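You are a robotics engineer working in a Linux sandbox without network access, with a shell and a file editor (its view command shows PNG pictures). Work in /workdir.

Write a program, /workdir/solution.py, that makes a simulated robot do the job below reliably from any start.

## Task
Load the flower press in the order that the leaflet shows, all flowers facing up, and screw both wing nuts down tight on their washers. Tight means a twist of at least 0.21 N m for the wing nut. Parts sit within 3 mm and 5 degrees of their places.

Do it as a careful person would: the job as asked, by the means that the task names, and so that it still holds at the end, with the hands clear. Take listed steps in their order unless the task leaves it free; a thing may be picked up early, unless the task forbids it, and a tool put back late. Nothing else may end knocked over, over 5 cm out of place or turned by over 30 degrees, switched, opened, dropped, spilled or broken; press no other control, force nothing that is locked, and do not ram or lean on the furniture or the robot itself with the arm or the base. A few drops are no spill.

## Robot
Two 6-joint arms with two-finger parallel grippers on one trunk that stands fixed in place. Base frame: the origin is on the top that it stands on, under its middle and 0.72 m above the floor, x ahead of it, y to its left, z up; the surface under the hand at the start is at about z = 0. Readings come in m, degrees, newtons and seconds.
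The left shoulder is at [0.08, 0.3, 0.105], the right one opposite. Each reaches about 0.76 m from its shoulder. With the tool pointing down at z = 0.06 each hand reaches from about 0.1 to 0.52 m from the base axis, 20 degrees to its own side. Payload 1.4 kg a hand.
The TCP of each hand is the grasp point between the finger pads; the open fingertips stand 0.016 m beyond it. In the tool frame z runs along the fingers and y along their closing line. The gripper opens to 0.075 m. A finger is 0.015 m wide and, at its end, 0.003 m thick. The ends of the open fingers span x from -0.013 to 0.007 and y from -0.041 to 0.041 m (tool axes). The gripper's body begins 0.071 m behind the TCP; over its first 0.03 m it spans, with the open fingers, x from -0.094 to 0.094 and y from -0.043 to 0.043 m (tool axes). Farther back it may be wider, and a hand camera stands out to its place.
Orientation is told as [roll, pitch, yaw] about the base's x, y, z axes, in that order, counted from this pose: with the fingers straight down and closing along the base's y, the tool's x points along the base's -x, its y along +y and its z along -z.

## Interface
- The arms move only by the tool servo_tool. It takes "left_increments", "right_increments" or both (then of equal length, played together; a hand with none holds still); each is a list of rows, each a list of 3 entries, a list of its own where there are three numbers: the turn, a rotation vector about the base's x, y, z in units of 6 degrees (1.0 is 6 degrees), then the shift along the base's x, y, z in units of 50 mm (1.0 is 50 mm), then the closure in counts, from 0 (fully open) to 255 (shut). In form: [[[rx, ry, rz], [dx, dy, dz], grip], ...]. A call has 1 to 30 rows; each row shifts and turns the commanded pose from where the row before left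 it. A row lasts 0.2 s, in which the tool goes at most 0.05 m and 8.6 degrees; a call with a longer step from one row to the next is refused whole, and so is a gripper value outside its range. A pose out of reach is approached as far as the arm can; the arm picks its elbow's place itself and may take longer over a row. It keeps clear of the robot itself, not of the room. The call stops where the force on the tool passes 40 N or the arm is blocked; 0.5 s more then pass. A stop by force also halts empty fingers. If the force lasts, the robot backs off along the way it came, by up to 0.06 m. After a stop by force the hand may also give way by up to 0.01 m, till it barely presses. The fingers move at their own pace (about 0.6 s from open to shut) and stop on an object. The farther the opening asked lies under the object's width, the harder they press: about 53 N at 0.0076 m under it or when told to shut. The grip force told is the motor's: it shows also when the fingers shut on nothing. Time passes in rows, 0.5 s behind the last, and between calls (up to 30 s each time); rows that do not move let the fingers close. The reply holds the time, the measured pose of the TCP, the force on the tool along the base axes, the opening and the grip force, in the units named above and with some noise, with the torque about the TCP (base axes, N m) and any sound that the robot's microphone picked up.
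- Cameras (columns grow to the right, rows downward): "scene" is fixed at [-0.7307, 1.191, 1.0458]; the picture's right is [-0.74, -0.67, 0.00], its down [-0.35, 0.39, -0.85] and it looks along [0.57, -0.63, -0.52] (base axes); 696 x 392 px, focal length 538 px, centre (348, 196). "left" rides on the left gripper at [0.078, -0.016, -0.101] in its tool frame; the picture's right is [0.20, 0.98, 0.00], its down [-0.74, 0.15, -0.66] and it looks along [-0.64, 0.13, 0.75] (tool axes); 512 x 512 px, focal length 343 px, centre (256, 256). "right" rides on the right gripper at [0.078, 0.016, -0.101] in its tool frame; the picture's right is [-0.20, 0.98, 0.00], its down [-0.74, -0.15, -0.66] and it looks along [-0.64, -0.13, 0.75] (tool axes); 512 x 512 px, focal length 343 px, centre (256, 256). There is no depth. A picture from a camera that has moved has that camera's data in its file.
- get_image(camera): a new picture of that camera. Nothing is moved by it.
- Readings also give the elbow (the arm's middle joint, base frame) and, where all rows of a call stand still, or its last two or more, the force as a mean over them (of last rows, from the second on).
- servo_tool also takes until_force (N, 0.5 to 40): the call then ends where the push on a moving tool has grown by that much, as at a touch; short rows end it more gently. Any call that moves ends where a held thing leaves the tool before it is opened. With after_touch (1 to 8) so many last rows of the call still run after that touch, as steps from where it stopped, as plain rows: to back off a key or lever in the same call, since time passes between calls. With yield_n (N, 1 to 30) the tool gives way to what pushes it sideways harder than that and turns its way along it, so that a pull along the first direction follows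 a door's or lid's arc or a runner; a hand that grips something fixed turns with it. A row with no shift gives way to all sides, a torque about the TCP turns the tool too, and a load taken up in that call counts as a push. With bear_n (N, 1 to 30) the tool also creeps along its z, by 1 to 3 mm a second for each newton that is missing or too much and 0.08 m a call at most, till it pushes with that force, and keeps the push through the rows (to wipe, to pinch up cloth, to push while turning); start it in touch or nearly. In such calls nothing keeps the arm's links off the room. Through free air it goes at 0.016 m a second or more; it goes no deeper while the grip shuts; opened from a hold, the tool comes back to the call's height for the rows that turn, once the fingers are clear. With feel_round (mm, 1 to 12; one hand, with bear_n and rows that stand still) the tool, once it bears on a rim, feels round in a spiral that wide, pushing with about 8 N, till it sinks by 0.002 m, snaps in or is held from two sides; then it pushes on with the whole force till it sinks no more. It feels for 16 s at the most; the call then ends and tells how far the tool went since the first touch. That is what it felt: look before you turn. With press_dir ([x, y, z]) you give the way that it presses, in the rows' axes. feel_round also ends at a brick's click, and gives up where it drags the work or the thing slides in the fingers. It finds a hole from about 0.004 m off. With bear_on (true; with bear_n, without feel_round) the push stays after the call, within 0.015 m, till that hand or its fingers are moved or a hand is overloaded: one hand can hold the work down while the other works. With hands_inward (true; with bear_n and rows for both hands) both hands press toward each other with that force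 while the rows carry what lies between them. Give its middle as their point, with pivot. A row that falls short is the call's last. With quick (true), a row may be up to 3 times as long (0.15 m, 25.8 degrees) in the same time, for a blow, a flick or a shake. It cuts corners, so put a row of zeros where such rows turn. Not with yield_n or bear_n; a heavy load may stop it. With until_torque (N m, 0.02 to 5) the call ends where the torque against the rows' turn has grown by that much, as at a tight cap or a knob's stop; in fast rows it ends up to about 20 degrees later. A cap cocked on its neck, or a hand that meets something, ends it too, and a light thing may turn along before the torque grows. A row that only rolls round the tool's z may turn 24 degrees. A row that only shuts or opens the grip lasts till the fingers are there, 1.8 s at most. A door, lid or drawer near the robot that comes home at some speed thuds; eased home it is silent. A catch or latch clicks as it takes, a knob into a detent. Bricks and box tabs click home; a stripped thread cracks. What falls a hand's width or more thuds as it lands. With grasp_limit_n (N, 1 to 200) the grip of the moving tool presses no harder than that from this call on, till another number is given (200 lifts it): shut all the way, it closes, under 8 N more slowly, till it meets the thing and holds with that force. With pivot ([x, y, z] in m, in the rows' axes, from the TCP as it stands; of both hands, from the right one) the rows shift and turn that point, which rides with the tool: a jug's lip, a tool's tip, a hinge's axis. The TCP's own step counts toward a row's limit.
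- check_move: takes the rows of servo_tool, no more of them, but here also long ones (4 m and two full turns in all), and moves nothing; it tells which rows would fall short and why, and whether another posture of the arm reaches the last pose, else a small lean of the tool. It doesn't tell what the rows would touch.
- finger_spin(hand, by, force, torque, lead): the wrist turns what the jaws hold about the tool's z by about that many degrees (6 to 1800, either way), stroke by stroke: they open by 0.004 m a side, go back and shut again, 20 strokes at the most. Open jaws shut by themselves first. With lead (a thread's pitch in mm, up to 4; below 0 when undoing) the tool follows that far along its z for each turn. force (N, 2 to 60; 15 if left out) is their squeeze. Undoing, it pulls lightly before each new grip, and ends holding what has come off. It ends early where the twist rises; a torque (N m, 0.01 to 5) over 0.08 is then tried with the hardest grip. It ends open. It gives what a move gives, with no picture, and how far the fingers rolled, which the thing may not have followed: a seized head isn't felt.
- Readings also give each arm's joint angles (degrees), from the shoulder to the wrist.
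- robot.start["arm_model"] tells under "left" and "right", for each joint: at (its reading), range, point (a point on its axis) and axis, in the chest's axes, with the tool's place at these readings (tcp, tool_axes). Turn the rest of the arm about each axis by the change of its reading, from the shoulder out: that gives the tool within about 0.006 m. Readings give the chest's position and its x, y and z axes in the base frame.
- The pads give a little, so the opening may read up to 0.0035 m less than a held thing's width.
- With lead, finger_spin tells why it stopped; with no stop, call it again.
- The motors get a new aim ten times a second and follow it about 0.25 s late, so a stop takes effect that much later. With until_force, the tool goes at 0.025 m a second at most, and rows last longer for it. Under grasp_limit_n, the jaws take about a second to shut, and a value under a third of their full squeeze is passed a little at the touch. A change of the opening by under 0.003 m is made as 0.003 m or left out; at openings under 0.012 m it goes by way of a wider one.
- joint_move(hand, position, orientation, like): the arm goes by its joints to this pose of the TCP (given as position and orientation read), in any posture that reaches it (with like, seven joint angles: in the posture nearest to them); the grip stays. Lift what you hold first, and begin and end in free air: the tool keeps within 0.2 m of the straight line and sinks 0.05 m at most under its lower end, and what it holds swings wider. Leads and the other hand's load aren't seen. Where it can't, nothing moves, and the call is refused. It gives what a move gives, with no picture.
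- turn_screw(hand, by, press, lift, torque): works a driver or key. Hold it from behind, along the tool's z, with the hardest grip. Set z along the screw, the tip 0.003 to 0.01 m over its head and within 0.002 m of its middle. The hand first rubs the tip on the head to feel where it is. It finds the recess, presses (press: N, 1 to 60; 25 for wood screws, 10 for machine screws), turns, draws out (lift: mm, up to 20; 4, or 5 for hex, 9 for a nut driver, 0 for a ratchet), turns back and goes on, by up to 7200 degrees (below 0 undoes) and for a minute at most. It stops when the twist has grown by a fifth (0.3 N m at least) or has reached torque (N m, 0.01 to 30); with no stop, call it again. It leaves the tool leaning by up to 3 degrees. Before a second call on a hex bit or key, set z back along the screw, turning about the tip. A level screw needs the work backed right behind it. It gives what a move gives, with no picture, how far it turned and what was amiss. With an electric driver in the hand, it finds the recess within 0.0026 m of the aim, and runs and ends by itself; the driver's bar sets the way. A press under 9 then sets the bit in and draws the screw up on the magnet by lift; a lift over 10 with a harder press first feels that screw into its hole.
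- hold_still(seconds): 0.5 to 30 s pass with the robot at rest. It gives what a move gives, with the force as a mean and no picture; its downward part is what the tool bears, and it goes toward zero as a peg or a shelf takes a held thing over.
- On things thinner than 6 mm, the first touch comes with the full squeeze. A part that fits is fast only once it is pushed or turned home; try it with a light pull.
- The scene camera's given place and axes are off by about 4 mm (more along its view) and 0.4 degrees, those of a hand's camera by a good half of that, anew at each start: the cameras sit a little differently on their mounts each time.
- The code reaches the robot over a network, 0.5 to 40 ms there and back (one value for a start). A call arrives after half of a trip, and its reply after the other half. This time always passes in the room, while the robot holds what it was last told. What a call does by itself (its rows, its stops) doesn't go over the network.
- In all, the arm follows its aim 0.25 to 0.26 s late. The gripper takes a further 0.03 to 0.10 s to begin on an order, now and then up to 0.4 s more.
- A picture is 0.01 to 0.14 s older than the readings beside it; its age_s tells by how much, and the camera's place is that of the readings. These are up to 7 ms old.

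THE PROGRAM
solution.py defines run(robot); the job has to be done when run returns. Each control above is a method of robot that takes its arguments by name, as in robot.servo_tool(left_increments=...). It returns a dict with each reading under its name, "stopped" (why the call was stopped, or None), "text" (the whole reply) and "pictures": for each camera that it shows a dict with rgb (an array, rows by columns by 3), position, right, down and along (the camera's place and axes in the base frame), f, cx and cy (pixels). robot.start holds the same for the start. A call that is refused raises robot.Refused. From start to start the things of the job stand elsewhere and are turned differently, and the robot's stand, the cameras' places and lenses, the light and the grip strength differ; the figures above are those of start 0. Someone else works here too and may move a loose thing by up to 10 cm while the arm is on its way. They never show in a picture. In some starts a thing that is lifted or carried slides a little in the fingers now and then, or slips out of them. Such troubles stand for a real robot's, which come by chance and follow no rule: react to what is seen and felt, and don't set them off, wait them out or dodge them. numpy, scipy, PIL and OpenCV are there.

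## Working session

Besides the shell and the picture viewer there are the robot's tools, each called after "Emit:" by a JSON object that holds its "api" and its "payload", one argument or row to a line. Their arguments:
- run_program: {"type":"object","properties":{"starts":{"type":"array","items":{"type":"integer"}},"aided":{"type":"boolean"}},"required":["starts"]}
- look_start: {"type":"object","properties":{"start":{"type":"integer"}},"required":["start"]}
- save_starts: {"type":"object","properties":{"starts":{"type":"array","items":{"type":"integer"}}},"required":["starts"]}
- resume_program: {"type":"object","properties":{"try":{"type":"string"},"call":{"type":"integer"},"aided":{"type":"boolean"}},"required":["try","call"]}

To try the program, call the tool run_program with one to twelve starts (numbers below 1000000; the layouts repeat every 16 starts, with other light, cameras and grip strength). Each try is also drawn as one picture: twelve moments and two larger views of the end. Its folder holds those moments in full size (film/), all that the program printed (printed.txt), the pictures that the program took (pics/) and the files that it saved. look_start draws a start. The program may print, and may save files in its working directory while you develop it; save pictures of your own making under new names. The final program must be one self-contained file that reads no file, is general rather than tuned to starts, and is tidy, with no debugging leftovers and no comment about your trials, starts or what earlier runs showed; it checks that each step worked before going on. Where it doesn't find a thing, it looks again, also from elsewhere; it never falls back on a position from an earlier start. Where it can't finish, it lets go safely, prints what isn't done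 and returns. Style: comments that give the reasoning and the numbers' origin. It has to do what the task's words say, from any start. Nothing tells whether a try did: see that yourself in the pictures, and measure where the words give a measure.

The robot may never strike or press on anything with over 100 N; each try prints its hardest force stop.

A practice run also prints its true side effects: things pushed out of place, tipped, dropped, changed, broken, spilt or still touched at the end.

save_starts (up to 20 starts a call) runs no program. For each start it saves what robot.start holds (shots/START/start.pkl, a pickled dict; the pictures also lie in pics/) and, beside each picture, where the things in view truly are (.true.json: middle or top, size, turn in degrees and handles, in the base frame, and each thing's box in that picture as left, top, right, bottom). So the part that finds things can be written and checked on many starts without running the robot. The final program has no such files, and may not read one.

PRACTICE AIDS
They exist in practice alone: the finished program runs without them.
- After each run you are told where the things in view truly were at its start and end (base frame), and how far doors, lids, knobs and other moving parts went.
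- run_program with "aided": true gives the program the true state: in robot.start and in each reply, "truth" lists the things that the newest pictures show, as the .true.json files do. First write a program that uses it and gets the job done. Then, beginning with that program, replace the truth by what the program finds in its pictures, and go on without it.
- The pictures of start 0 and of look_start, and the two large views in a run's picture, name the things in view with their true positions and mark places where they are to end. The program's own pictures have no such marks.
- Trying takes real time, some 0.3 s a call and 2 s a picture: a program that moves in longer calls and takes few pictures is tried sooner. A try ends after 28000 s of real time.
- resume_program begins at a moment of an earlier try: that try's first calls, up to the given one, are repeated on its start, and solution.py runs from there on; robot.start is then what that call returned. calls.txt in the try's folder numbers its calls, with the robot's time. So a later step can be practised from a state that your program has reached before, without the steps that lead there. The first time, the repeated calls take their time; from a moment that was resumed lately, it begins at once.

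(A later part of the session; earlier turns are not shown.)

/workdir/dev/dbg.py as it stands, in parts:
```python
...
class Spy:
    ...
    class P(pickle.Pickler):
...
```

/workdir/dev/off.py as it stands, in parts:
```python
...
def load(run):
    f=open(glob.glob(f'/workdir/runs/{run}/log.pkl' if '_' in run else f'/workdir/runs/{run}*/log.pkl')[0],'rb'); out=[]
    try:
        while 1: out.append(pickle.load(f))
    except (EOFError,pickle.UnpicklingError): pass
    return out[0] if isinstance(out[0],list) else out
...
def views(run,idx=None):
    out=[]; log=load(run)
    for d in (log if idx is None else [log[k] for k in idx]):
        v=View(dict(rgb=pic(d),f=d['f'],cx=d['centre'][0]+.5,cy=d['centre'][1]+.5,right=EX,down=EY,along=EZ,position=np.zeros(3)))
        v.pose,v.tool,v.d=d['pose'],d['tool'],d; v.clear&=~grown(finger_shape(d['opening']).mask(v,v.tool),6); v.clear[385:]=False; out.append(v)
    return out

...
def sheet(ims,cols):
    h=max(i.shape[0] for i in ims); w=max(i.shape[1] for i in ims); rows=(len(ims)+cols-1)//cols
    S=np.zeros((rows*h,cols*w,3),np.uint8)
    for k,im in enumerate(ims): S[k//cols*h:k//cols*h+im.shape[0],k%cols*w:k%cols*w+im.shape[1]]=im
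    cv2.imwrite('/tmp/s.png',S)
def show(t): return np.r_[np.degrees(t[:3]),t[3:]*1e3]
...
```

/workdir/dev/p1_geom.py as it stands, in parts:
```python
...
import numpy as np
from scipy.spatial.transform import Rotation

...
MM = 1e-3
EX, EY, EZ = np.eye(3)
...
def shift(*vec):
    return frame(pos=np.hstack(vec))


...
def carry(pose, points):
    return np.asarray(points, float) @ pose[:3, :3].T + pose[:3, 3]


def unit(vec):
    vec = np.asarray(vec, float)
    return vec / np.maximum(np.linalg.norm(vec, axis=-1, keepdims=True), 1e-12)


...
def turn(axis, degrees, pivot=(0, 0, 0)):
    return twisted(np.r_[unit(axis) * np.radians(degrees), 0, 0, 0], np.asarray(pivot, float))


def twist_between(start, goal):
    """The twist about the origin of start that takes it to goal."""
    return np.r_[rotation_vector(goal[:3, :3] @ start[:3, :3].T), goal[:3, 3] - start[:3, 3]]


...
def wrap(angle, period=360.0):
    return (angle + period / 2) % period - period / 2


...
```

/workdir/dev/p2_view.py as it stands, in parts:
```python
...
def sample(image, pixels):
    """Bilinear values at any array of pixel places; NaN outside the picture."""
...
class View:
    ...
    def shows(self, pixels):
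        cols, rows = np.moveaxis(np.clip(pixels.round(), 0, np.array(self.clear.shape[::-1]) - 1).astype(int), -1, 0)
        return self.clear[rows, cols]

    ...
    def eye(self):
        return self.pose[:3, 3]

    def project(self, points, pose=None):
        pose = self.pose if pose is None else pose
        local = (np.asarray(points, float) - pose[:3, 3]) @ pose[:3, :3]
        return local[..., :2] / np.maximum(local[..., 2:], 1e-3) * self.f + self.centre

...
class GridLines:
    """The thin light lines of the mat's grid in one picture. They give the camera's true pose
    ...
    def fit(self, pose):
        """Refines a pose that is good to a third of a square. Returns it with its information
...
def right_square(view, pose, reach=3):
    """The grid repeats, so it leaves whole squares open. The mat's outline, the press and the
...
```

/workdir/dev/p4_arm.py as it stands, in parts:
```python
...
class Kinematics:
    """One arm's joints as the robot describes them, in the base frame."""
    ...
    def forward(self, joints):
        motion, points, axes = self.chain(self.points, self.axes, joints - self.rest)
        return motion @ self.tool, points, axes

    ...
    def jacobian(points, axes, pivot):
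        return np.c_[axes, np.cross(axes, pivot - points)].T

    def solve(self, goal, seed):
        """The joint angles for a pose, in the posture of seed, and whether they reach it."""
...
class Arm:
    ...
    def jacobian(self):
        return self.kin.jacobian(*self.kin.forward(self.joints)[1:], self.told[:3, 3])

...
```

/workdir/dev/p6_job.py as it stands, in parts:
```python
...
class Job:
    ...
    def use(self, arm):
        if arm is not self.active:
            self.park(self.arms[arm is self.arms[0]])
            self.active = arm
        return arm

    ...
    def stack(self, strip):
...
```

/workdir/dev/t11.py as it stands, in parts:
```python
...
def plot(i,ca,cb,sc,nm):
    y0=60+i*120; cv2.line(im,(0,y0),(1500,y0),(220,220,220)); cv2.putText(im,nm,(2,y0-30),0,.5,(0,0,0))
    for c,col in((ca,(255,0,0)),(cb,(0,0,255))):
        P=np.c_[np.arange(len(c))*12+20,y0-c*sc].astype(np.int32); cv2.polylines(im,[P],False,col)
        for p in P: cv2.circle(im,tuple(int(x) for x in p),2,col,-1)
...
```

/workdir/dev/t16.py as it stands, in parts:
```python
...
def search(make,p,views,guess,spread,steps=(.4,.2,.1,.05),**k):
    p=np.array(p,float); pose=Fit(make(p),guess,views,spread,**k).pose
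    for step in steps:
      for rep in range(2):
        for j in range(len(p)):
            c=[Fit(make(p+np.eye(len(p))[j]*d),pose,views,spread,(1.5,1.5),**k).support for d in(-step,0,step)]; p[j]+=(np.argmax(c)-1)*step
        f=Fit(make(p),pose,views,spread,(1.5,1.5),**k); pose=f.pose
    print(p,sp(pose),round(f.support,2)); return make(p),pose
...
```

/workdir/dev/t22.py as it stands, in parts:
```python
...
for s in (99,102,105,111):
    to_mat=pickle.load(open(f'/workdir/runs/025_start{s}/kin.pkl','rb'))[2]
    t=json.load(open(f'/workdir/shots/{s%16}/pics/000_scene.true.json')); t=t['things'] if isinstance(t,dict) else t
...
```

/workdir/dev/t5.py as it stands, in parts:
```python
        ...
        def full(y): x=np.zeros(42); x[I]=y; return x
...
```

View /tmp/s.png

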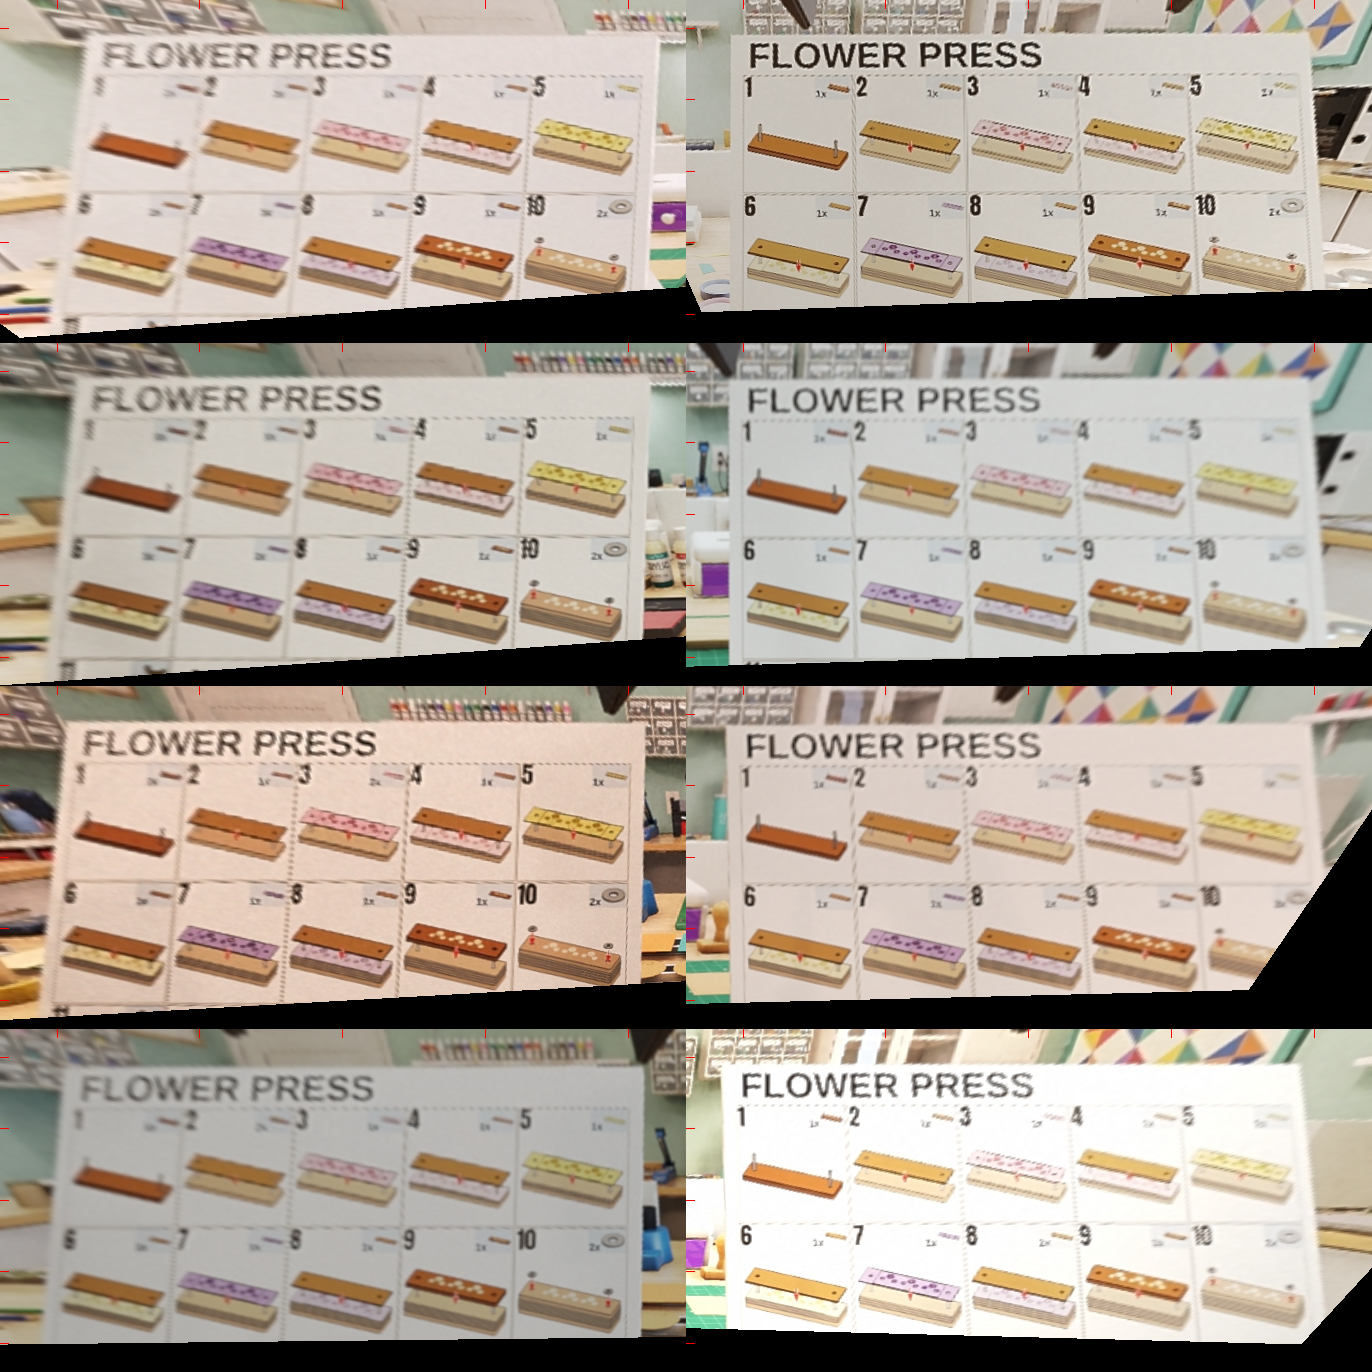

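```bash
cd /workdir/dev; cat > p35_read.py <<'EOF'


# ---------------------------------------------------------------------------
# Reading the leaflet
# ---------------------------------------------------------------------------

HUES = {"pad": 33, "yellow": 57, "pink": 345, "purple": 275}   # degrees, on the page as on the table


def hue_of(rgb):
    return cv2.cvtColor(np.float32(rgb).reshape(1, 1, 3), cv2.COLOR_RGB2HSV)[0, 0, 0]


def named_by_hue(rgb, names):
    return min(names, key=lambda name: abs(wrap(hue_of(rgb) - HUES[name])))


def panel_points(depths, across=(-24, -12, 0, 12, 24)):
    """Points in each of the first ten panels (five to a row, 78.5 by 84 mm), in mm from the middle
    of the panel's top edge and slanting as the drawings do. The page's y is to its left, z up it."""
    return np.array([[[0, 78.5 * (2 - panel % 5) - right, -84 * (panel // 5) - depth - 0.15 * right]
                      for depth in depths for right in across] for panel in range(10)]) * MM


def read_leaflet(view):
    """The layers that panels 2 to 9 add, or None if the ten panels don't all show. The leaflet leans
    back on the raised table behind the mat; its pose is the one that puts its drawings on ink."""
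    dimmest = view.smooth.min(2) + 5
    paper = cv2.morphologyEx(dimmest, cv2.MORPH_CLOSE, np.ones((45, 45), np.uint8))
    ink = cv2.GaussianBlur(np.minimum((1 - dimmest / paper) / 0.25, 1), (0, 0), 1.0)
    drawn = panel_points((40, 47, 56))
    blank = np.hstack([panel_points((26, 74), (-12, 0, 12, 24)), panel_points((42, 54), (-39, 39))])

    def page(x, y, z, yaw, lean):
        return shift(x, y, z) @ turn(EZ, yaw) @ turn(EY, lean)

    def contrast(points):
        values = np.nan_to_num(sample(ink, view.project(points)), nan=0.5)
        return values[..., :drawn.shape[1]].mean(-1) - values[..., drawn.shape[1]:].mean(-1)

    pattern = np.hstack([drawn, blank])
    places = np.stack(np.meshgrid(np.arange(0.23, 0.34, 0.01), np.arange(-0.24, 0.24, 0.008),
                                  np.arange(0.355, 0.39, 0.007)), -1).reshape(-1, 3)
    best = (-1.0,)
    for yaw in range(-12, 13, 4):
        scores = contrast(places[:, None, None] + carry(page(0, 0, 0, yaw, 30), pattern)).mean(1)
        best = max(best, (scores.max(), *places[scores.argmax()], yaw, 30))
    steps = np.array([5 * MM, 5 * MM, 5 * MM, 2, 2])
    found = minimize(lambda change: -contrast(carry(page(*best[1:] + change * steps), pattern)).mean(),
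                     np.zeros(5), method="Nelder-Mead", options={"initial_simplex": np.eye(6)[:, :5]})
    pose = page(*best[1:] + found.x * steps)
    debug('leaflet', np.array(best[1:] + found.x * steps) * [1e3, 1e3, 1e3, 1, 1], contrast(carry(pose, pattern)))
    if not view.shows(view.project(carry(pose, drawn))).all() or contrast(carry(pose, pattern)).min() < 0.2:
        return None
    # The new layer floats on top in each drawing. The paper beside it tells the light's colour.
    layer, white = (np.median(sample(view.smooth, view.project(carry(pose, points))), axis=1)
                    for points in (panel_points((38, 40, 42)), panel_points((24, 26))))
    debug([round(hue_of(c)) for c in layer / white])
    return [named_by_hue(colour, HUES) for colour in (layer / white)[1:8]] + ["lid"]
EOF
mv p35_read.py p3r_read.py; ls p*; sed -i 's/^from scipy.spatial.transform import Rotation/from scipy.optimize import minimize\nfrom scipy.spatial.transform import Rotation/' p1_geom.py
cat >> off.py <<'EOF'
def debug(*a): print('     ',*a)
EOF
cat > t23.py <<'EOF'
exec(open('/workdir/dev/off.py').read())
import time
out=[]
def debug(*a): out.append(a)
for r in sorted(glob.glob('/workdir/runs/025*')):
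    for v in views(r.split('/')[-1]):
        if v.d['tag']=='leaflet':
            out.clear(); t=time.time(); o=read_leaflet(v); print(r[-3:],v.d['hand'][0],o==['pad','pink','pad','yellow','pad','purple','pad','lid'] if o else None,out[0][1].round(),round(out[0][2].min(),2),round(out[0][2].mean(),2),out[1][0][1:9] if o else '',round(time.time()-t,1))
EOF
python3 t23.py
```

```text
p1_geom.py
p2_view.py
p3_shape.py
p3r_read.py
p4_arm.py
p5_parts.py
p6_job.py
100 r None [269.  71. 371.   1.  30.] 0.55 0.75  0.6
100 l True [281.  76. 375.  -1.  33.] 0.65 0.84 [31, 358, 33, 52, 31, 297, 33, 24] 0.5
100 l True [272.  80. 372.   0.  30.] 0.66 0.84 [31, 358, 33, 52, 31, 294, 32, 26] 0.4
102 r True [266. -32. 375.  -5.  29.] 0.65 0.81 [30, 349, 29, 52, 26, 285, 29, 23] 0.4
102 l True [265. -19. 374.  -5.  30.] 0.7 0.85 [35, 353, 35, 53, 32, 285, 34, 28] 0.4
102 l None [270. -17. 367.  -4.  30.] 0.57 0.82  0.4
103 r True [259. -38. 376.  -4.  30.] 0.59 0.78 [26, 355, 27, 49, 24, 291, 26, 20] 0.4
103 l None [266. -36. 370.  -6.  29.] 0.54 0.73  0.4
103 l None [257. -21. 365.  -3.  31.] 0.27 0.73  0.4
105 r True [273. -89. 374.  -5.  30.] 0.63 0.8 [28, 352, 28, 47, 26, 298, 28, 22] 0.5
105 l None [283. -89. 372.  -5.  30.] 0.53 0.77  0.4
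105 l None [274. -73. 365.  -3.  31.] 0.04 0.67  0.4
107 r True [270. -82. 373.   3.  30.] 0.66 0.83 [29, 355, 30, 51, 29, 284, 29, 21] 0.4
107 l True [288. -87. 369.   1.  31.] 0.65 0.8 [34, 348, 36, 51, 33, 279, 35, 27] 0.4
107 l None [291. -83. 363.   1.  32.] 0.24 0.72  0.4
108 r None [ 280. -101.  373.    9.   30.] 0.0 0.58  0.4
108 l None [272. -96. 375.   5.  29.] 0.2 0.59  0.4
108 l None [282. -23. 364.   4.  31.] 0.33 0.76  0.4
109 r None [261.  28. 374.   4.  29.] 0.52 0.79  0.4
110 r False [269.  17. 373.  -0.  30.] 0.64 0.81 [33, 0, 34, 53, 29, 314, 34, 27] 0.4
111 r True [264. -62. 370.   4.  32.] 0.63 0.82 [33, 352, 34, 51, 32, 289, 33, 24] 0.4
111 l False [254. -50. 376.   3.  30.] 0.63 0.76 [38, 2, 40, 49, 38, 313, 38, 31] 0.5
111 l None [259. -52. 369.   3.  30.] 0.28 0.72  0.5
t96 r None [ 254. -110.  372.   -1.   31.] 0.67 0.78  0.4
t96 l None [252. -91. 375.   0.  30.] 0.0 0.63  0.4
t96 l None [259. -15. 368.   0.  30.] 0.17 0.57  0.4
t97 r True [261.   1. 374.   3.  31.] 0.45 0.72 [27, 353, 27, 48, 25, 289, 26, 23] 0.4
t97 l True [250.   2. 373.   1.  31.] 0.64 0.76 [32, 359, 33, 52, 31, 298, 32, 24] 0.4
t97 l None [259.   1. 365.   1.  31.] 0.5 0.77  0.4
t99 r False [280.  40. 374.  -6.  30.] 0.64 0.79 [32, 3, 33, 53, 30, 312, 31, 24] 0.4
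t99 l True [282.  56. 375.  -7.  30.] 0.66 0.77 [38, 351, 42, 51, 40, 293, 41, 31] 0.4
t99 l None [281.  58. 368.  -6.  30.] 0.61 0.79  0.4
```

```bash
cd /workdir/dev; python3 - <<'EOF'
s=open('p3r_read.py').read()
s=s.replace("""    if not view.shows(view.project(carry(pose, drawn))).all() or contrast(carry(pose, pattern)).min() < 0.2:
        return None""","""    floating = panel_points((38, 40, 42))
    if not view.shows(view.project(carry(pose, floating[:9]))).all() or contrast(carry(pose, pattern))[:9].min() < 0.4:
        return None""")
s=s.replace("for points in (panel_points((38, 40, 42)), panel_points((24, 26))))","for points in (floating, panel_points((24, 26))))")
s=s.replace("debug([round(hue_of(c)) for c in layer / white])","debug(-np.log(layer/white))")
open('p3r_read.py','w').write(s)
EOF
cat > t23.py <<'EOF'
exec(open('/workdir/dev/off.py').read())
out=[]; A=[]
def debug(*a): out.append(a)
for r in sorted(glob.glob('/workdir/runs/025*')):
    for v in views(r.split('/')[-1]):
        if v.d['tag']=='leaflet':
            out.clear(); o=read_leaflet(v)
            if o: A.append(out[1][0][:9])
            else: print(r[-3:],v.d['hand'],end='; ')
A=np.array(A); print(len(A))
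for k in range(1,9):
    U=unit(A[:,k]); print(k,A[:,k].mean(0),A[:,k].std(0),'unit',U.mean(0),U.std(0))
EOF
python3 t23.py
```

```text
100 right; 105 left; 108 right; 108 left; 108 left; 109 right; t96 left; t96 left; 24
1 [0.2  0.54 1.21] [0.07 0.14 0.17] unit [0.14 0.4  0.9 ] [0.03 0.04 0.02]
2 [0.07 0.23 0.22] [0.02 0.07 0.06] unit [0.22 0.71 0.67] [0.03 0.02 0.02]
3 [0.19 0.51 1.14] [0.06 0.14 0.19] unit [0.15 0.4  0.9 ] [0.02 0.04 0.02]
4 [0.08 0.14 0.58] [0.02 0.04 0.15] unit [0.13 0.23 0.96] [0.02 0.03 0.01]
5 [0.22 0.6  1.27] [0.1  0.17 0.19] unit [0.15 0.41 0.9 ] [0.04 0.05 0.03]
6 [0.27 0.45 0.25] [0.09 0.13 0.08] unit [0.46 0.77 0.44] [0.04 0.02 0.03]
7 [0.2  0.55 1.23] [0.06 0.14 0.17] unit [0.14 0.4  0.91] [0.02 0.04 0.02]
8 [0.28 0.78 1.44] [0.08 0.17 0.18] unit [0.16 0.47 0.87] [0.03 0.04 0.02]
```

```bash
cd /workdir/dev; cat > t24.py <<'EOF'
exec(open('/workdir/dev/off.py').read())
def loadall(p):
    f=open(p,'rb'); out=[]
    try:
        while 1: out.append(pickle.load(f))
    except EOFError: pass
    return out
rows=[]
for r in sorted(glob.glob('/workdir/runs/025*')):
    K=pickle.load(open(r+'/kin.pkl','rb'))
    for m in loadall(r+'/moves.pkl'):
        kin=Kinematics.__new__(Kinematics); kin.__dict__=K[m['hand']=='right']
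        if m['stopped']: continue
        T,p,a=kin.forward(m['joints']); J=kin.jacobian(p,a,m['told'][:3,3])
        lag=np.degrees(np.linalg.solve(J,twist_between(m['told'],m['aims'][-1])))
        small=m['count']<=2
        da=np.degrees(np.linalg.solve(J,twist_between(m['before'][0],m['aims'][-1]))) if small else np.degrees(m['joints']-m['before'][2])
        lag0=np.degrees(np.linalg.solve(J,twist_between(m['before'][1],m['before'][0])))
        rows.append((r[-3:],m['hand'],m['count'],m['by'],lag,da,lag0,np.degrees(m['joints'])))
pickle.dump(rows,open('/tmp/rows.pkl','wb'))
import matplotlib; matplotlib.use('Agg'); import matplotlib.pyplot as P
f,ax=P.subplots(3,6,figsize=(18,9))
names=sorted({r[0] for r in rows})
for j in range(6):
    for r in rows:
        c='C%d'%(names.index(r[0])%10)
        if r[2]<=2 and r[3].startswith('run'):
            ax[0,j].plot(r[5][j]+r[6][j],r[4][j],'.',color=c,ms=3)
            if r[0]==names[1]: ax[2,j].plot(r[5][j]+r[6][j],r[4][j],'o',color=c)
        elif r[2]>2 and r[1]=='left' and 'tour' in r[3]: ax[1,j].plot(np.clip(r[5][j],-20,20),r[4][j],'.',color=c,ms=4)
    for k in range(3): ax[k,j].grid(); ax[k,j].set_ylim(-1.3,1.3)
P.tight_layout(); P.savefig('/tmp/s.png',dpi=80)
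EOF
python3 t24.py
```

```text
Traceback (most recent call last):
  File "/workdir/dev/t24.py", line 21, in <module>
    import matplotlib; matplotlib.use('Agg'); import matplotlib.pyplot as P
    ^^^^^^^^^^^^^^^^^
ModuleNotFoundError: No module named 'matplotlib'
```

View /tmp/s.png

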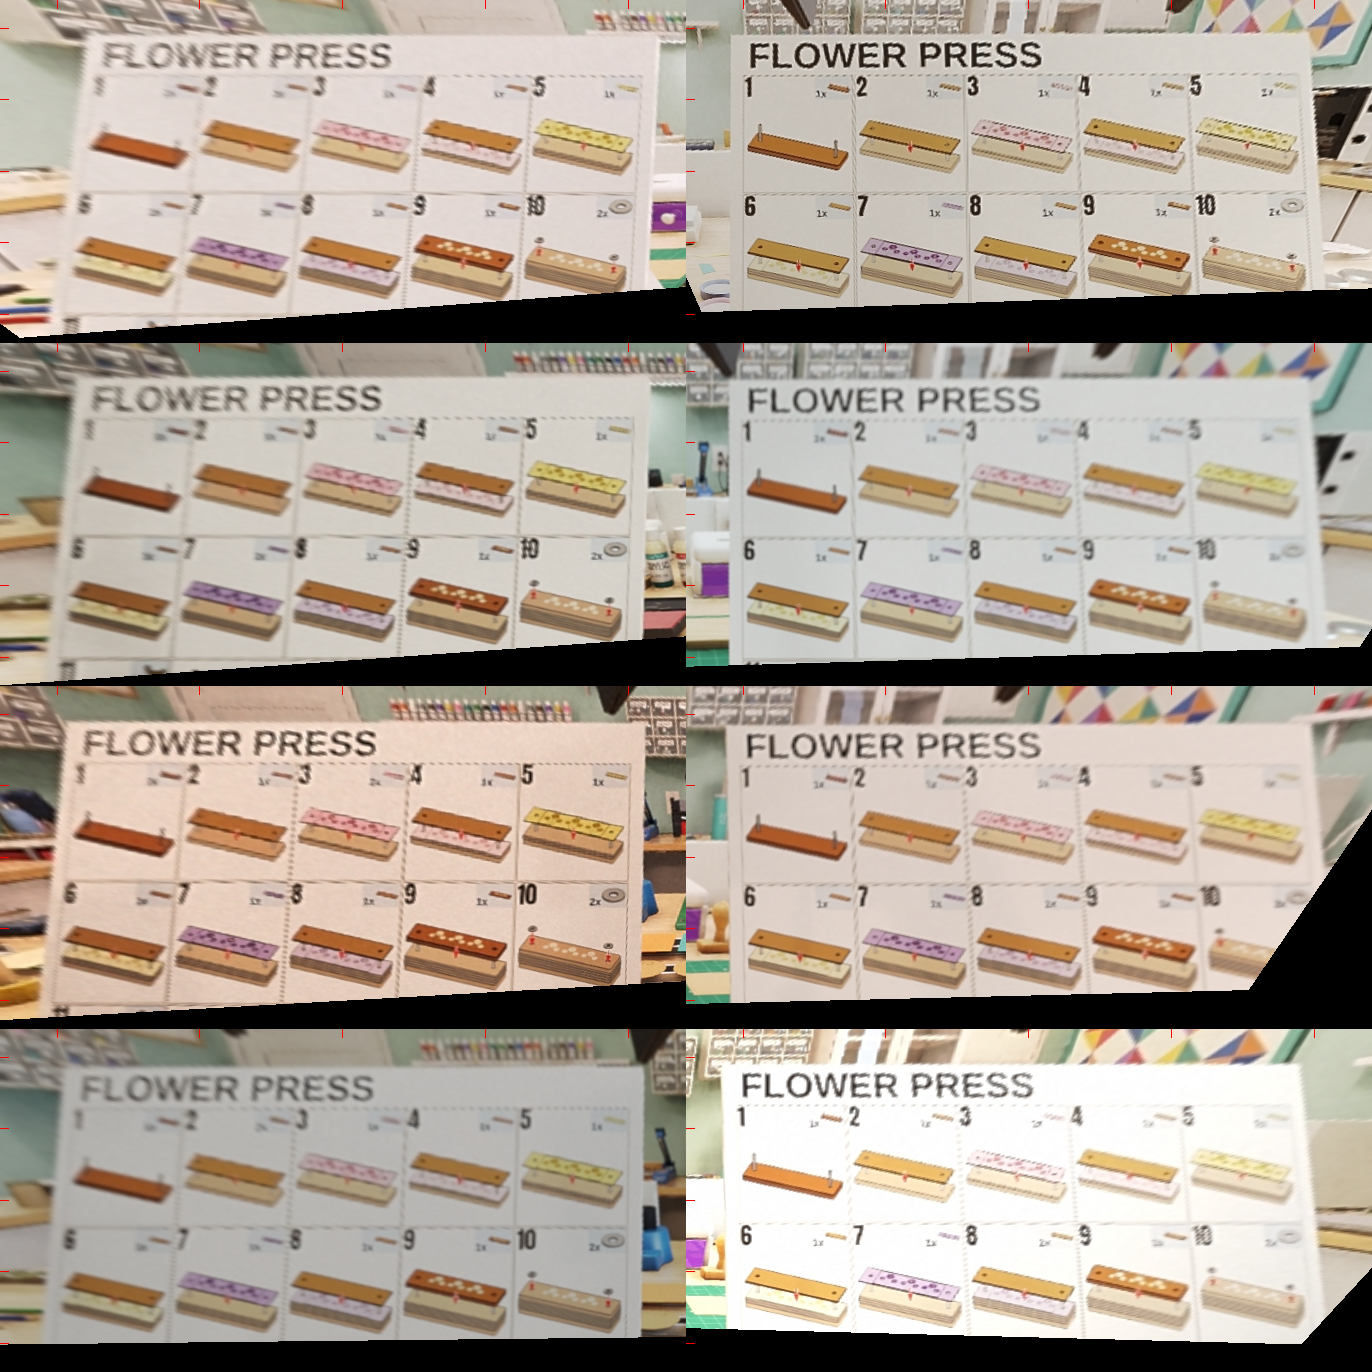

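```bash
cd /workdir/dev; cat >> off.py <<'EOF'
def loadall(p):
    f=open(p,'rb'); out=[]
    try:
        while 1: out.append(pickle.load(f))
    except (EOFError,pickle.UnpicklingError): pass
    return out
def scatter(pts,xr,yr,size=(250,220)):
    im=np.full((size[1],size[0],3),255,np.uint8); f=lambda x,y:(int((x-xr[0])/(xr[1]-xr[0])*size[0]),int((yr[1]-y)/(yr[1]-yr[0])*size[1]))
    cv2.line(im,f(xr[0],0),f(xr[1],0),(180,)*3); cv2.line(im,f(0,yr[0]),f(0,yr[1]),(180,)*3)
    for y in(-.5,.5): cv2.line(im,f(xr[0],y),f(xr[1],y),(230,)*3)
    for x,y,c in pts: cv2.circle(im,f(x,y),2,cv2.cvtColor(np.uint8([[[c*47%180,255,200]]]),cv2.COLOR_HSV2BGR)[0,0].tolist(),-1)
    cv2.rectangle(im,(0,0),(size[0]-1,size[1]-1),(0,0,0)); return im
EOF
cat > t25.py <<'EOF'
exec(open('/workdir/dev/off.py').read())
rows=pickle.load(open('/tmp/rows.pkl','rb')); names=sorted({r[0] for r in rows}); ims=[]
sm=[r for r in rows if r[2]<=2 and r[3].startswith('run')]; big=[r for r in rows if r[2]>2 and r[1]=='left' and 'tour' in r[3]]
for j in range(6): ims.append(scatter([(r[5][j]+r[6][j],r[4][j],names.index(r[0])) for r in sm],(-2,2),(-1.2,1.2)))
for j in range(6): ims.append(scatter([(r[5][j]+r[6][j],r[4][j],0) for r in sm if r[0]==names[1]],(-2,2),(-1.2,1.2)))
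for j in range(6): ims.append(scatter([(np.clip(r[5][j],-19,19),r[4][j],names.index(r[0])) for r in big],(-20,20),(-1.2,1.2)))
sheet(ims,6)
EOF
python3 t25.py
```

```text
(no output)
```

View /tmp/s.png

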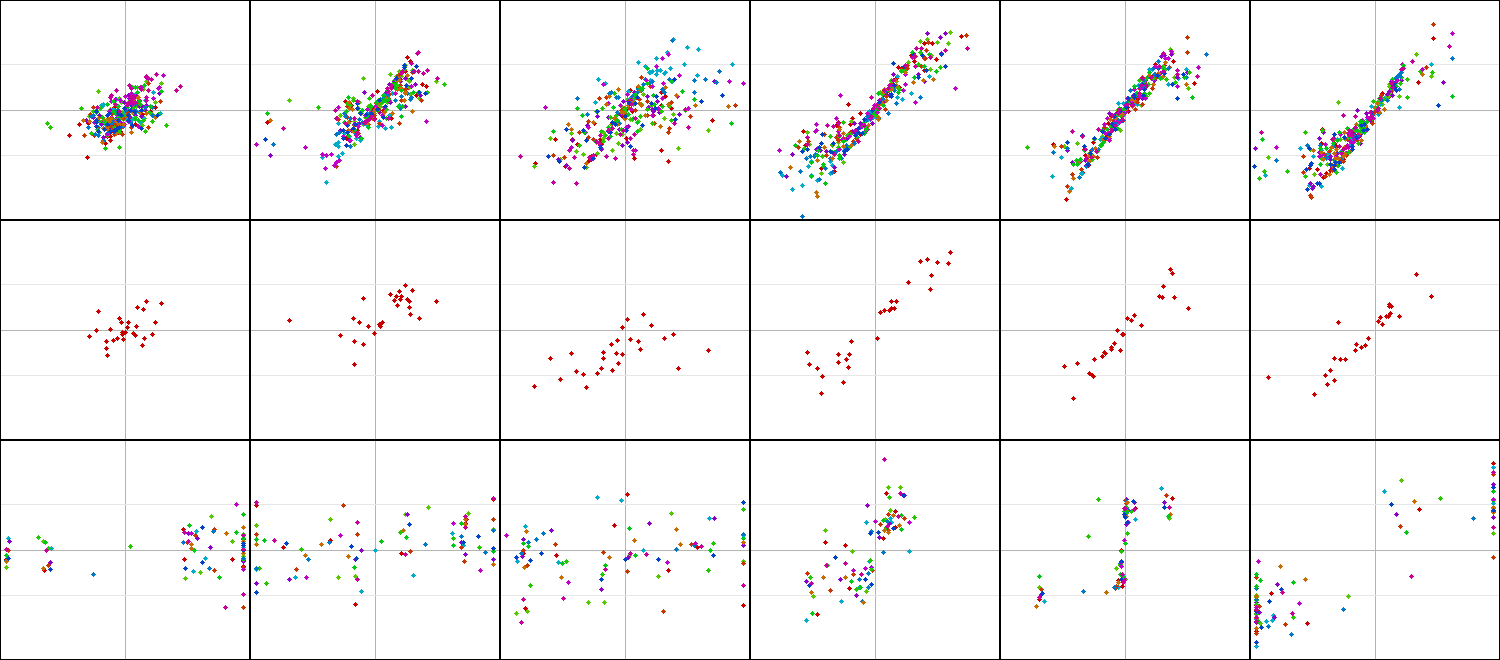

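```bash
cd /workdir/dev; cat > t25.py <<'EOF'
exec(open('/workdir/dev/off.py').read())
rows=pickle.load(open('/tmp/rows.pkl','rb')); names=sorted({r[0] for r in rows}); ims=[]
sm=[r for r in rows if r[2]<=2 and r[3].startswith('run')]; big=[r for r in rows if r[2]>2 and 'tour' in r[3]]
edges=[0,.1,.2,.3,.4,.55,.7,.9,1.2,2]
for j in range(6):
    pull=np.array([r[5][j]+r[6][j] for r in sm]); lag=np.array([r[4][j] for r in sm]); da=np.array([r[5][j] for r in sm]); l0=pull-da; d=pull-lag
    s=np.sign(pull); print('j',j,'bias %.2f'%lag.mean(),' '.join('%.2f:%.2f~%.2f'%(abs(pull[m]).mean(),(d*s)[m].mean(),(d*s)[m].std()) for a,b in zip(edges,edges[1:]) for m in [(abs(pull)>=a)&(abs(pull)<b)] if m.sum()>5))
    X=np.c_[da,l0,np.ones(len(da))]; m=abs(pull)<.6; c=np.linalg.lstsq(X[m],d[m],rcond=None)[0]; print('    lin',c,round((d-X@c)[m].std(),3), 'still:',d[da==0].std().round(3) if (da==0).any() else '', d[abs(da)<1e-6].std().round(3))
    b=np.array([(r[4][j],r[5][j]) for r in big]); m=abs(b[:,1])>1; print('    big %.2f~%.2f'%((b[m,0]*np.sign(b[m,1])).mean(),(b[m,0]*np.sign(b[m,1])).std()),'bias %.2f'%b[:,0].mean())
    print('    per start slip lag',[round(float(np.mean([r[4][j]*np.sign(r[5][j]+r[6][j]) for r in sm if r[0]==n and abs(r[5][j]+r[6][j])>(.25,.4,.5,.6,.55,.6)[j]] or [0])),2) for n in names])
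EOF
python3 t25.py
```

```text
j 0 bias -0.04 0.05:-0.00~0.11 0.14:0.07~0.11 0.25:0.16~0.14 0.35:0.21~0.17 0.46:0.36~0.13 0.60:0.45~0.17
    lin [0.82 0.33 0.02] 0.108 still: 0.033 0.033
    big 0.00~0.20 bias 0.00
    per start slip lag [0.18, 0.08, 0.05, 0.1, 0.14, 0.06, 0.14, 0.25, 0.12, 0.08, 0.08, 0.23]
j 1 bias 0.02 0.05:0.02~0.08 0.15:0.08~0.12 0.25:0.12~0.14 0.35:0.15~0.15 0.45:0.24~0.16 0.61:0.30~0.18 0.77:0.41~0.24 1.65:1.44~0.16
    lin [ 0.59  0.36 -0.02] 0.128 still: 0.051 0.051
    big 0.12~0.22 bias 0.02
    per start slip lag [0.29, 0.25, 0.42, 0.25, 0.2, 0.15, 0.16, 0.39, 0.13, 0.09, 0.33, 0.36]
j 2 bias -0.04 0.05:0.03~0.16 0.15:0.11~0.21 0.24:0.11~0.18 0.36:0.15~0.20 0.47:0.27~0.22 0.62:0.39~0.28 0.79:0.57~0.29 1.05:0.72~0.26 1.51:1.27~0.31
    lin [0.78 0.3  0.02] 0.167 still: 0.056 0.056
    big 0.11~0.27 bias -0.04
    per start slip lag [0.18, 0.23, 0.51, 0.28, 0.15, 0.06, 0.27, 0.25, 0.15, 0.12, 0.3, 0.41]
j 3 bias -0.04 0.05:0.02~0.07 0.15:-0.00~0.06 0.25:0.02~0.08 0.35:0.09~0.10 0.47:0.10~0.11 0.62:0.23~0.17 0.81:0.28~0.17 1.03:0.49~0.22 1.36:0.76~0.19
    lin [ 0.3   0.24 -0.02] 0.105 still: 0.062 0.062
    big 0.34~0.23 bias 0.04
    per start slip lag [0.53, 0.59, 0.66, 0.58, 0.52, 0.48, 0.6, 0.21, 0.51, 0.52, 0.45, 0.48]
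j 4 bias -0.02 0.05:-0.00~0.06 0.15:0.02~0.06 0.24:0.04~0.08 0.34:0.06~0.07 0.48:0.07~0.07 0.62:0.13~0.12 0.79:0.27~0.20 1.02:0.57~0.22
    lin [0.22 0.1  0.01] 0.061 still: 0.045 0.045
    big 0.43~0.19 bias 0.05
    per start slip lag [0.53, 0.47, 0.58, 0.54, 0.64, 0.38, 0.5, 0.48, 0.54, 0.45, 0.39, 0.41]
j 5 bias -0.21 0.05:0.00~0.05 0.15:0.00~0.05 0.25:0.02~0.07 0.35:0.06~0.09 0.47:0.07~0.11 0.63:0.17~0.16 0.81:0.30~0.16 1.03:0.42~0.24 1.63:1.10~0.31
    lin [0.2  0.16 0.  ] 0.092 still: 0.039 0.039
    big 0.60~0.24 bias -0.15
    per start slip lag [0.52, 0.51, 0.59, 0.52, 0.67, 0.52, 0.48, 0.54, 0.5, 0.38, 0.58, 0.42]
```

```bash
cd /workdir/dev; cat > t25.py <<'EOF'
exec(open('/workdir/dev/off.py').read())
rows=pickle.load(open('/tmp/rows.pkl','rb')); names=sorted({r[0] for r in rows}); ims=[]
sm=[r for r in rows if r[2]<=2 and r[3].startswith('run')]
edges=[0,1e-5,.05,.1,.2,.3,.45,.7,2]
LAG=np.array([r[4] for r in sm]); DA=np.array([r[5] for r in sm]); L0=np.array([r[6] for r in sm]); D=DA+L0-LAG
for j in range(6):
    da,l0,d=DA[:,j],L0[:,j],D[:,j]; out=[]
    for a,b in zip(edges,edges[1:]):
        m=(abs(da)>=a)&(abs(da)<b)
        if m.sum()<10: continue
        X=np.c_[da,l0][m]; c=np.linalg.lstsq(X,d[m],rcond=None)[0]; out.append('%.2f(%d): %.2f,%.2f ~%.2f'%(abs(da[m]).mean(),m.sum(),c[0] if a else 0,c[1],(d[m]-X@c).std()))
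    print(j,' | '.join(out))
m=abs(DA).max(1)>1e-4
X=np.c_[DA,L0][m]; C=np.linalg.lstsq(X,D[m],rcond=None)[0]; print(C.T); Rz=D[m]-X@C; print(Rz.std(0)); print(np.corrcoef(Rz.T))
for j in range(3): print([round(np.corrcoef(LAG[k:,j],LAG[:-k,j])[0,1],2) for k in (1,2,3,4,6,10)])
EOF
python3 t25.py
```

```text
0 0.00(48): 0.00,0.04 ~0.03 | 0.02(43): 0.73,0.53 ~0.12 | 0.08(47): 0.69,0.24 ~0.10 | 0.14(53): 0.68,0.23 ~0.11 | 0.26(78): 0.86,0.50 ~0.12 | 0.37(29): 0.90,0.26 ~0.12 | 0.53(36): 0.84,0.36 ~0.11
1 0.00(48): 0.00,0.07 ~0.05 | 0.03(26): 0.30,0.32 ~0.09 | 0.07(26): 0.55,0.42 ~0.11 | 0.16(67): 0.71,0.43 ~0.14 | 0.24(58): 0.43,0.46 ~0.12 | 0.39(34): 0.65,0.72 ~0.14 | 0.54(62): 0.61,0.37 ~0.18 | 1.29(15): 0.86,0.80 ~0.18
2 0.00(48): 0.00,0.04 ~0.05 | 0.03(11): -0.93,0.54 ~0.17 | 0.08(39): 0.67,0.26 ~0.15 | 0.14(45): 0.65,0.31 ~0.15 | 0.23(15): 1.21,0.37 ~0.16 | 0.38(63): 0.78,0.24 ~0.19 | 0.55(52): 0.74,0.46 ~0.22 | 1.04(63): 0.87,0.41 ~0.21
3 0.00(48): 0.00,0.06 ~0.05 | 0.02(12): -0.74,-0.05 ~0.04 | 0.08(16): 0.68,0.43 ~0.08 | 0.16(41): 0.36,0.32 ~0.12 | 0.23(44): 0.43,0.27 ~0.09 | 0.37(55): 0.48,0.38 ~0.15 | 0.54(63): 0.41,0.40 ~0.13 | 0.97(57): 0.54,0.64 ~0.18
4 0.00(48): 0.00,0.04 ~0.04 | 0.02(29): 0.68,0.14 ~0.05 | 0.07(30): 0.18,0.20 ~0.08 | 0.16(79): 0.23,0.24 ~0.11 | 0.25(50): 0.28,0.35 ~0.14 | 0.36(29): 0.24,0.40 ~0.15 | 0.55(49): 0.51,0.55 ~0.14 | 0.86(22): 0.56,0.70 ~0.10
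5 0.00(48): 0.00,0.04 ~0.04 | 0.03(28): -0.13,0.09 ~0.07 | 0.07(39): 0.10,0.26 ~0.12 | 0.15(47): 0.16,0.32 ~0.10 | 0.24(37): 0.54,0.32 ~0.15 | 0.40(38): 0.42,0.35 ~0.13 | 0.51(60): 0.30,0.35 ~0.15 | 1.05(38): 0.60,0.87 ~0.23
[[ 0.91  0.03  0.07  0.06 -0.05 -0.01  0.4   0.08  0.07  0.    0.05 -0.04]
 [-0.02  0.8   0.08  0.06  0.03  0.01 -0.02  0.64  0.21  0.06  0.09 -0.02]
 [ 0.17  0.03  0.9   0.07 -0.06 -0.08  0.06 -0.31  0.1  -0.07 -0.08 -0.  ]
 [-0.01  0.06  0.06  0.51  0.05  0.01 -0.03  0.1   0.2   0.46  0.05  0.01]
 [-0.03  0.04  0.08  0.03  0.46  0.03  0.1   0.1   0.12  0.06  0.34 -0.04]
 [ 0.27  0.04 -0.08 -0.01 -0.2   0.42 -0.19 -0.18 -0.03  0.   -0.13  0.43]]
[0.11 0.16 0.19 0.14 0.13 0.15]
[[ 1.   -0.12  0.14 -0.16  0.59  0.42]
 [-0.12  1.   -0.78  0.39 -0.08 -0.03]
 [ 0.14 -0.78  1.   -0.61  0.14  0.08]
 [-0.16  0.39 -0.61  1.   -0.1  -0.11]
 [ 0.59 -0.08  0.14 -0.1   1.    0.35]
 [ 0.42 -0.03  0.08 -0.11  0.35  1.  ]]
[np.float64(0.61), np.float64(0.42), np.float64(0.3), np.float64(0.26), np.float64(0.27), np.float64(0.2)]
[np.float64(0.65), np.float64(0.45), np.float64(0.37), np.float64(0.32), np.float64(0.16), np.float64(-0.16)]
[np.float64(0.67), np.float64(0.56), np.float64(0.5), np.float64(0.53), np.float64(0.41), np.float64(0.22)]
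```

```bash
cd /workdir; grep -H "skip\|look" runs/025*/debug.txt | grep -v "leaflet\|look [0-2] \|look [78] " | cut -c11-120; grep -h "fall short" runs/025*/replies.txt | cut -c1-330 | head -12; grep -h -B1 "fall short" runs/025_start110/replies.txt | cut -c1-200 | head
```

```text
tart100/debug.txt:[5 #22] look 6 r tour True [-1.09 -0.96 -0.45 -3.74  3.95 -1.05]
tart102/debug.txt:[5 #22] look 6 r tour True [ 0.27  0.55  0.05  2.16 -4.19  2.4 ]
tart102/debug.txt:[8 #33] look 9 l tour True [ 0.61  0.47 -2.45 18.07 26.49 -0.6 ]
tart102/debug.txt:[9 #36] look 10 l tour True [ 0.08 -0.26  0.2  -3.73  2.07 -1.5 ]
tart103/debug.txt:[5 #22] look 6 r tour True [ 0.62  0.75  0.24  2.32 -4.85  2.76]
tart103/debug.txt:[8 #33] look 9 l tour True [ 0.55 -0.23  0.08 -0.67 -5.22 -1.41]
tart103/debug.txt:[9 #36] look 10 l tour True [-0.27  0.21  0.19  1.41  5.12  0.19]
tart105/debug.txt:[5 #22] look 6 r tour True [ 0.07 -0.01 -0.13 -0.14 -3.29  0.09]
tart105/debug.txt:[8 #33] look 9 l tour True [-0.18 -0.14  0.23 -1.89 -3.25 -1.32]
tart105/debug.txt:[9 #36] look 10 l tour True [-0.4   0.01  0.08  1.81  3.28 -0.05]
tart107/debug.txt:[5 #22] look 6 r tour True [ 0.74  0.52  0.13  2.3  -6.37  1.88]
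tart107/debug.txt:[8 #33] look 9 l tour True [ 0.79 -0.3   0.35 -0.85 -2.63 -0.86]
tart107/debug.txt:[9 #36] look 10 l tour True [-0.47 -0.07  0.05  1.3   2.8  -0.09]
tart108/debug.txt:[0 #4] skip right (-0.04, -0.2, 0.12) 45
tart108/debug.txt:[0 #4] skip right (0, -0.15, 0.12) 90
tart108/debug.txt:[0 #4] skip right (-0.04, -0.15, 0.1) 130
tart108/debug.txt:[1 #7] skip right (-0.06, -0.15, 0.11) 30
tart108/debug.txt:[3 #18] look 4 l tour True [  0.12  -1.84   0.93 -31.03   4.31  -5.82]
tart108/debug.txt:[4 #21] look 5 l tour True [ 0.56 -0.44  0.17 -2.46 -3.86 -0.37]
tart108/debug.txt:[7 #27] skip left (-0.13, 0.12, 0.12) -100
tart108/debug.txt:[7 #28] skip left (-0.12, 0.0, 0.1) -130
tart109/debug.txt:[5 #22] look 6 r tour True [ 0.05  0.31 -0.09  0.16 -2.66  1.5 ]
tart109/debug.txt:[8 #33] look 9 l tour True [ -1.13  -4.56  -1.64  -6.17  29.88 -11.24]
tart109/debug.txt:[9 #36] look 10 l tour False [ -1.13  -4.56  -1.64  -6.17  29.88 -11.24]
tart109/debug.txt:[10 #39] look 11 l tour True [ -1.6    1.81  -0.69 -38.13 -59.14  -1.29]
tart109/debug.txt:[11 #42] look 12 l tour False [ -1.6    1.81  -0.69 -38.13 -59.14  -1.29]
tart109/debug.txt:[12 #45] look 13 l tour False [ -1.6    1.81  -0.69 -38.13 -59.14  -1.29]
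tart109/debug.txt:[13 #45] skip left (-0.06, 0, 0.11) -30
tart109/debug.txt:[13 #48] look 14 l tour False [ -1.6    1.81  -0.69 -38.13 -59.14  -1.29]
tart110/debug.txt:[5 #22] look 6 r tour True [ 1.16  0.72  0.26  2.54 -7.85  1.16]
tart110/debug.txt:[8 #33] look 9 l tour False [0. 0. 0. 0. 0. 0.]
tart110/debug.txt:[9 #36] look 10 l tour True [-1.85 -1.84 -1.83  3.25 10.3  -6.64]
tart110/debug.txt:[10 #39] look 11 l tour True [ -0.75   0.74  -0.51   6.34 -76.94  -1.16]
tart110/debug.txt:[11 #40] skip left (-0.13, 0.12, 0.12) -100
tart110/debug.txt:[11 #41] skip left (-0.12, 0.0, 0.1) -130
tart110/debug.txt:[11 #42] skip left (-0.06, 0, 0.11) -30
tart110/debug.txt:[11 #43] skip left (0, 0.045, 0.1) -90
tart111/debug.txt:[5 #22] look 6 r tour True [ 0.25  0.39  0.04  1.43 -3.24  1.9 ]
tart111/debug.txt:[9 #36] look 10 l tour True [-0.41  0.27  0.08  2.28  3.01  0.19]
tart96/debug.txt:[9 #36] look 10 l tour True [-0.31 -0.14  0.01  1.41  3.46 -0.13]
tart97/debug.txt:[5 #22] look 6 r tour True [ 0.25  0.36  0.09  0.54 -4.01  1.72]
tart97/debug.txt:[8 #33] look 9 l tour True [-2.26 -2.55  0.88 -6.37 -3.72 -6.81]
tart99/debug.txt:[2 #13] look 3 r tour True [ 0.02  0.27 -0.06  0.08 -2.63  2.53]
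tart99/debug.txt:[5 #22] look 6 r tour True [ 0.21  0.31  0.08  1.55 -3.72  1.86]
tart99/debug.txt:[8 #33] look 9 l tour True [ 0.11  0.13 -0.16 -0.84 -2.1   2.52]
tart99/debug.txt:[12 #45] look 13 l tour True [ 0.26 -0.76 -0.01 -2.71 -1.37  0.42]
   stopped=None left hand would fall short: row 2, 3 (row 2: the arm would meet the robot's body; short by 0.007 m and 2.0 degrees; no clear posture reaches the last pose from here)
   stopped=None left hand would fall short: row 1 (row 1: joint 4 at its end (1 is at the shoulder); short by 0.004 m and 1.0 degrees; another posture of the arm reaches the last pose)
   stopped=None left hand would fall short: row 1 (row 1: joint 4 at its end (1 is at the shoulder); short by 0.004 m and 1.0 degrees; another posture of the arm reaches the last pose)
   stopped=None left hand would fall short: row 1, 2 (row 1: joint 4 at its end (1 is at the shoulder); short by 0.004 m and 1.0 degrees; another posture of the arm reaches the last pose)
   stopped=None left hand would fall short: row 1 (row 1: joint 4 at its end (1 is at the shoulder); short by 0.004 m and 1.0 degrees; another posture of the arm reaches the last pose)
#40 check_move {'left_increments': ([0.2, 2.1, -3.09, -93.81, 131.85, -43.57], 3, 0)}
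   stopped=None left hand would fall short: row 1 (row 1: joint 4 at its end (1 is at the shoulder); short by 0.004 m and 1.0 degrees; another posture of the arm reaches the last pose)
#41 check_move {'left_increments': ([4.3, 4.69, -32.94, -84.05, 58.08, -57.7], 3, 0)}
   stopped=None left hand would fall short: row 1 (row 1: joint 4 at its end (1 is at the shoulder); short by 0.004 m and 1.0 degrees; another posture of the arm reaches the last pose)
#42 check_move {'left_increments': ([-3.31, -17.13, 63.68, -42.76, -4.29, -38.13], 4, 0)}
   stopped=None left hand would fall short: row 1, 2 (row 1: joint 4 at its end (1 is at the shoulder); short by 0.004 m and 1.0 degrees; another posture of the arm reaches the last pose)
#43 check_move {'left_increments': ([-9.69, 4.55, 6.73, 2.82, 42.84, -15.82], 4, 0)}
   stopped=None left hand would fall short: row 1 (row 1: joint 4 at its end (1 is at the shoulder); short by 0.004 m and 1.0 degrees; another posture of the arm reaches the last pose)
```

```bash
cd /workdir/dev; cat > t26.py <<'EOF'
exec(open('/workdir/dev/off.py').read())
ims=[]
for s,idx in ((109,(8,9,10,11)),(110,(8,9,10,11)),(102,(8,9,10,11))):
    for v in views(f'025_start{s}',idx):
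        g=GridLines(v); r=g.search(v.pose); txt='none'
        if r is not None:
            r2,lead=right_square(v,r); f=g.fit(r2); txt='%s lead %d %s'%(show(twist_between(v.pose,r2)).round(),lead,f is not None)
        print(s,v.d['fixed'],len(g.pixels),txt)
        ims.append(cv2.resize(v.rgb[:385,:,::-1].astype(np.uint8),None,fx=.7,fy=.7,interpolation=cv2.INTER_AREA))
sheet(ims,4)
EOF
python3 t26.py
```

```text
109 False 72 none
109 True 458 [ 0. -0. -0. -0. -0.  0.] lead 418 True
109 False 324 [-2.  4.  0. -8. -0.  4.] lead 11 True
109 True 577 [ -0.   9.  -0. -67. -20.  17.] lead 98 True
110 False 42 none
110 False 180 none
110 True 614 [-0.  0.  0.  0. -0.  0.] lead 150 True
110 True 568 [  5.  -0.   2.  -3. -22.   8.] lead 63 True
102 False 660 [ 2.  2. -2. 23. 19.  5.] lead 89 True
102 True 1221 [ 0.  0.  0. -0. -0.  0.] lead 180 True
102 True 3633 [ 0. -0. -0.  0.  0.  0.] lead 1100 True
102 True 3369 [-0. -0. -0.  0.  0.  0.] lead 388 True
```

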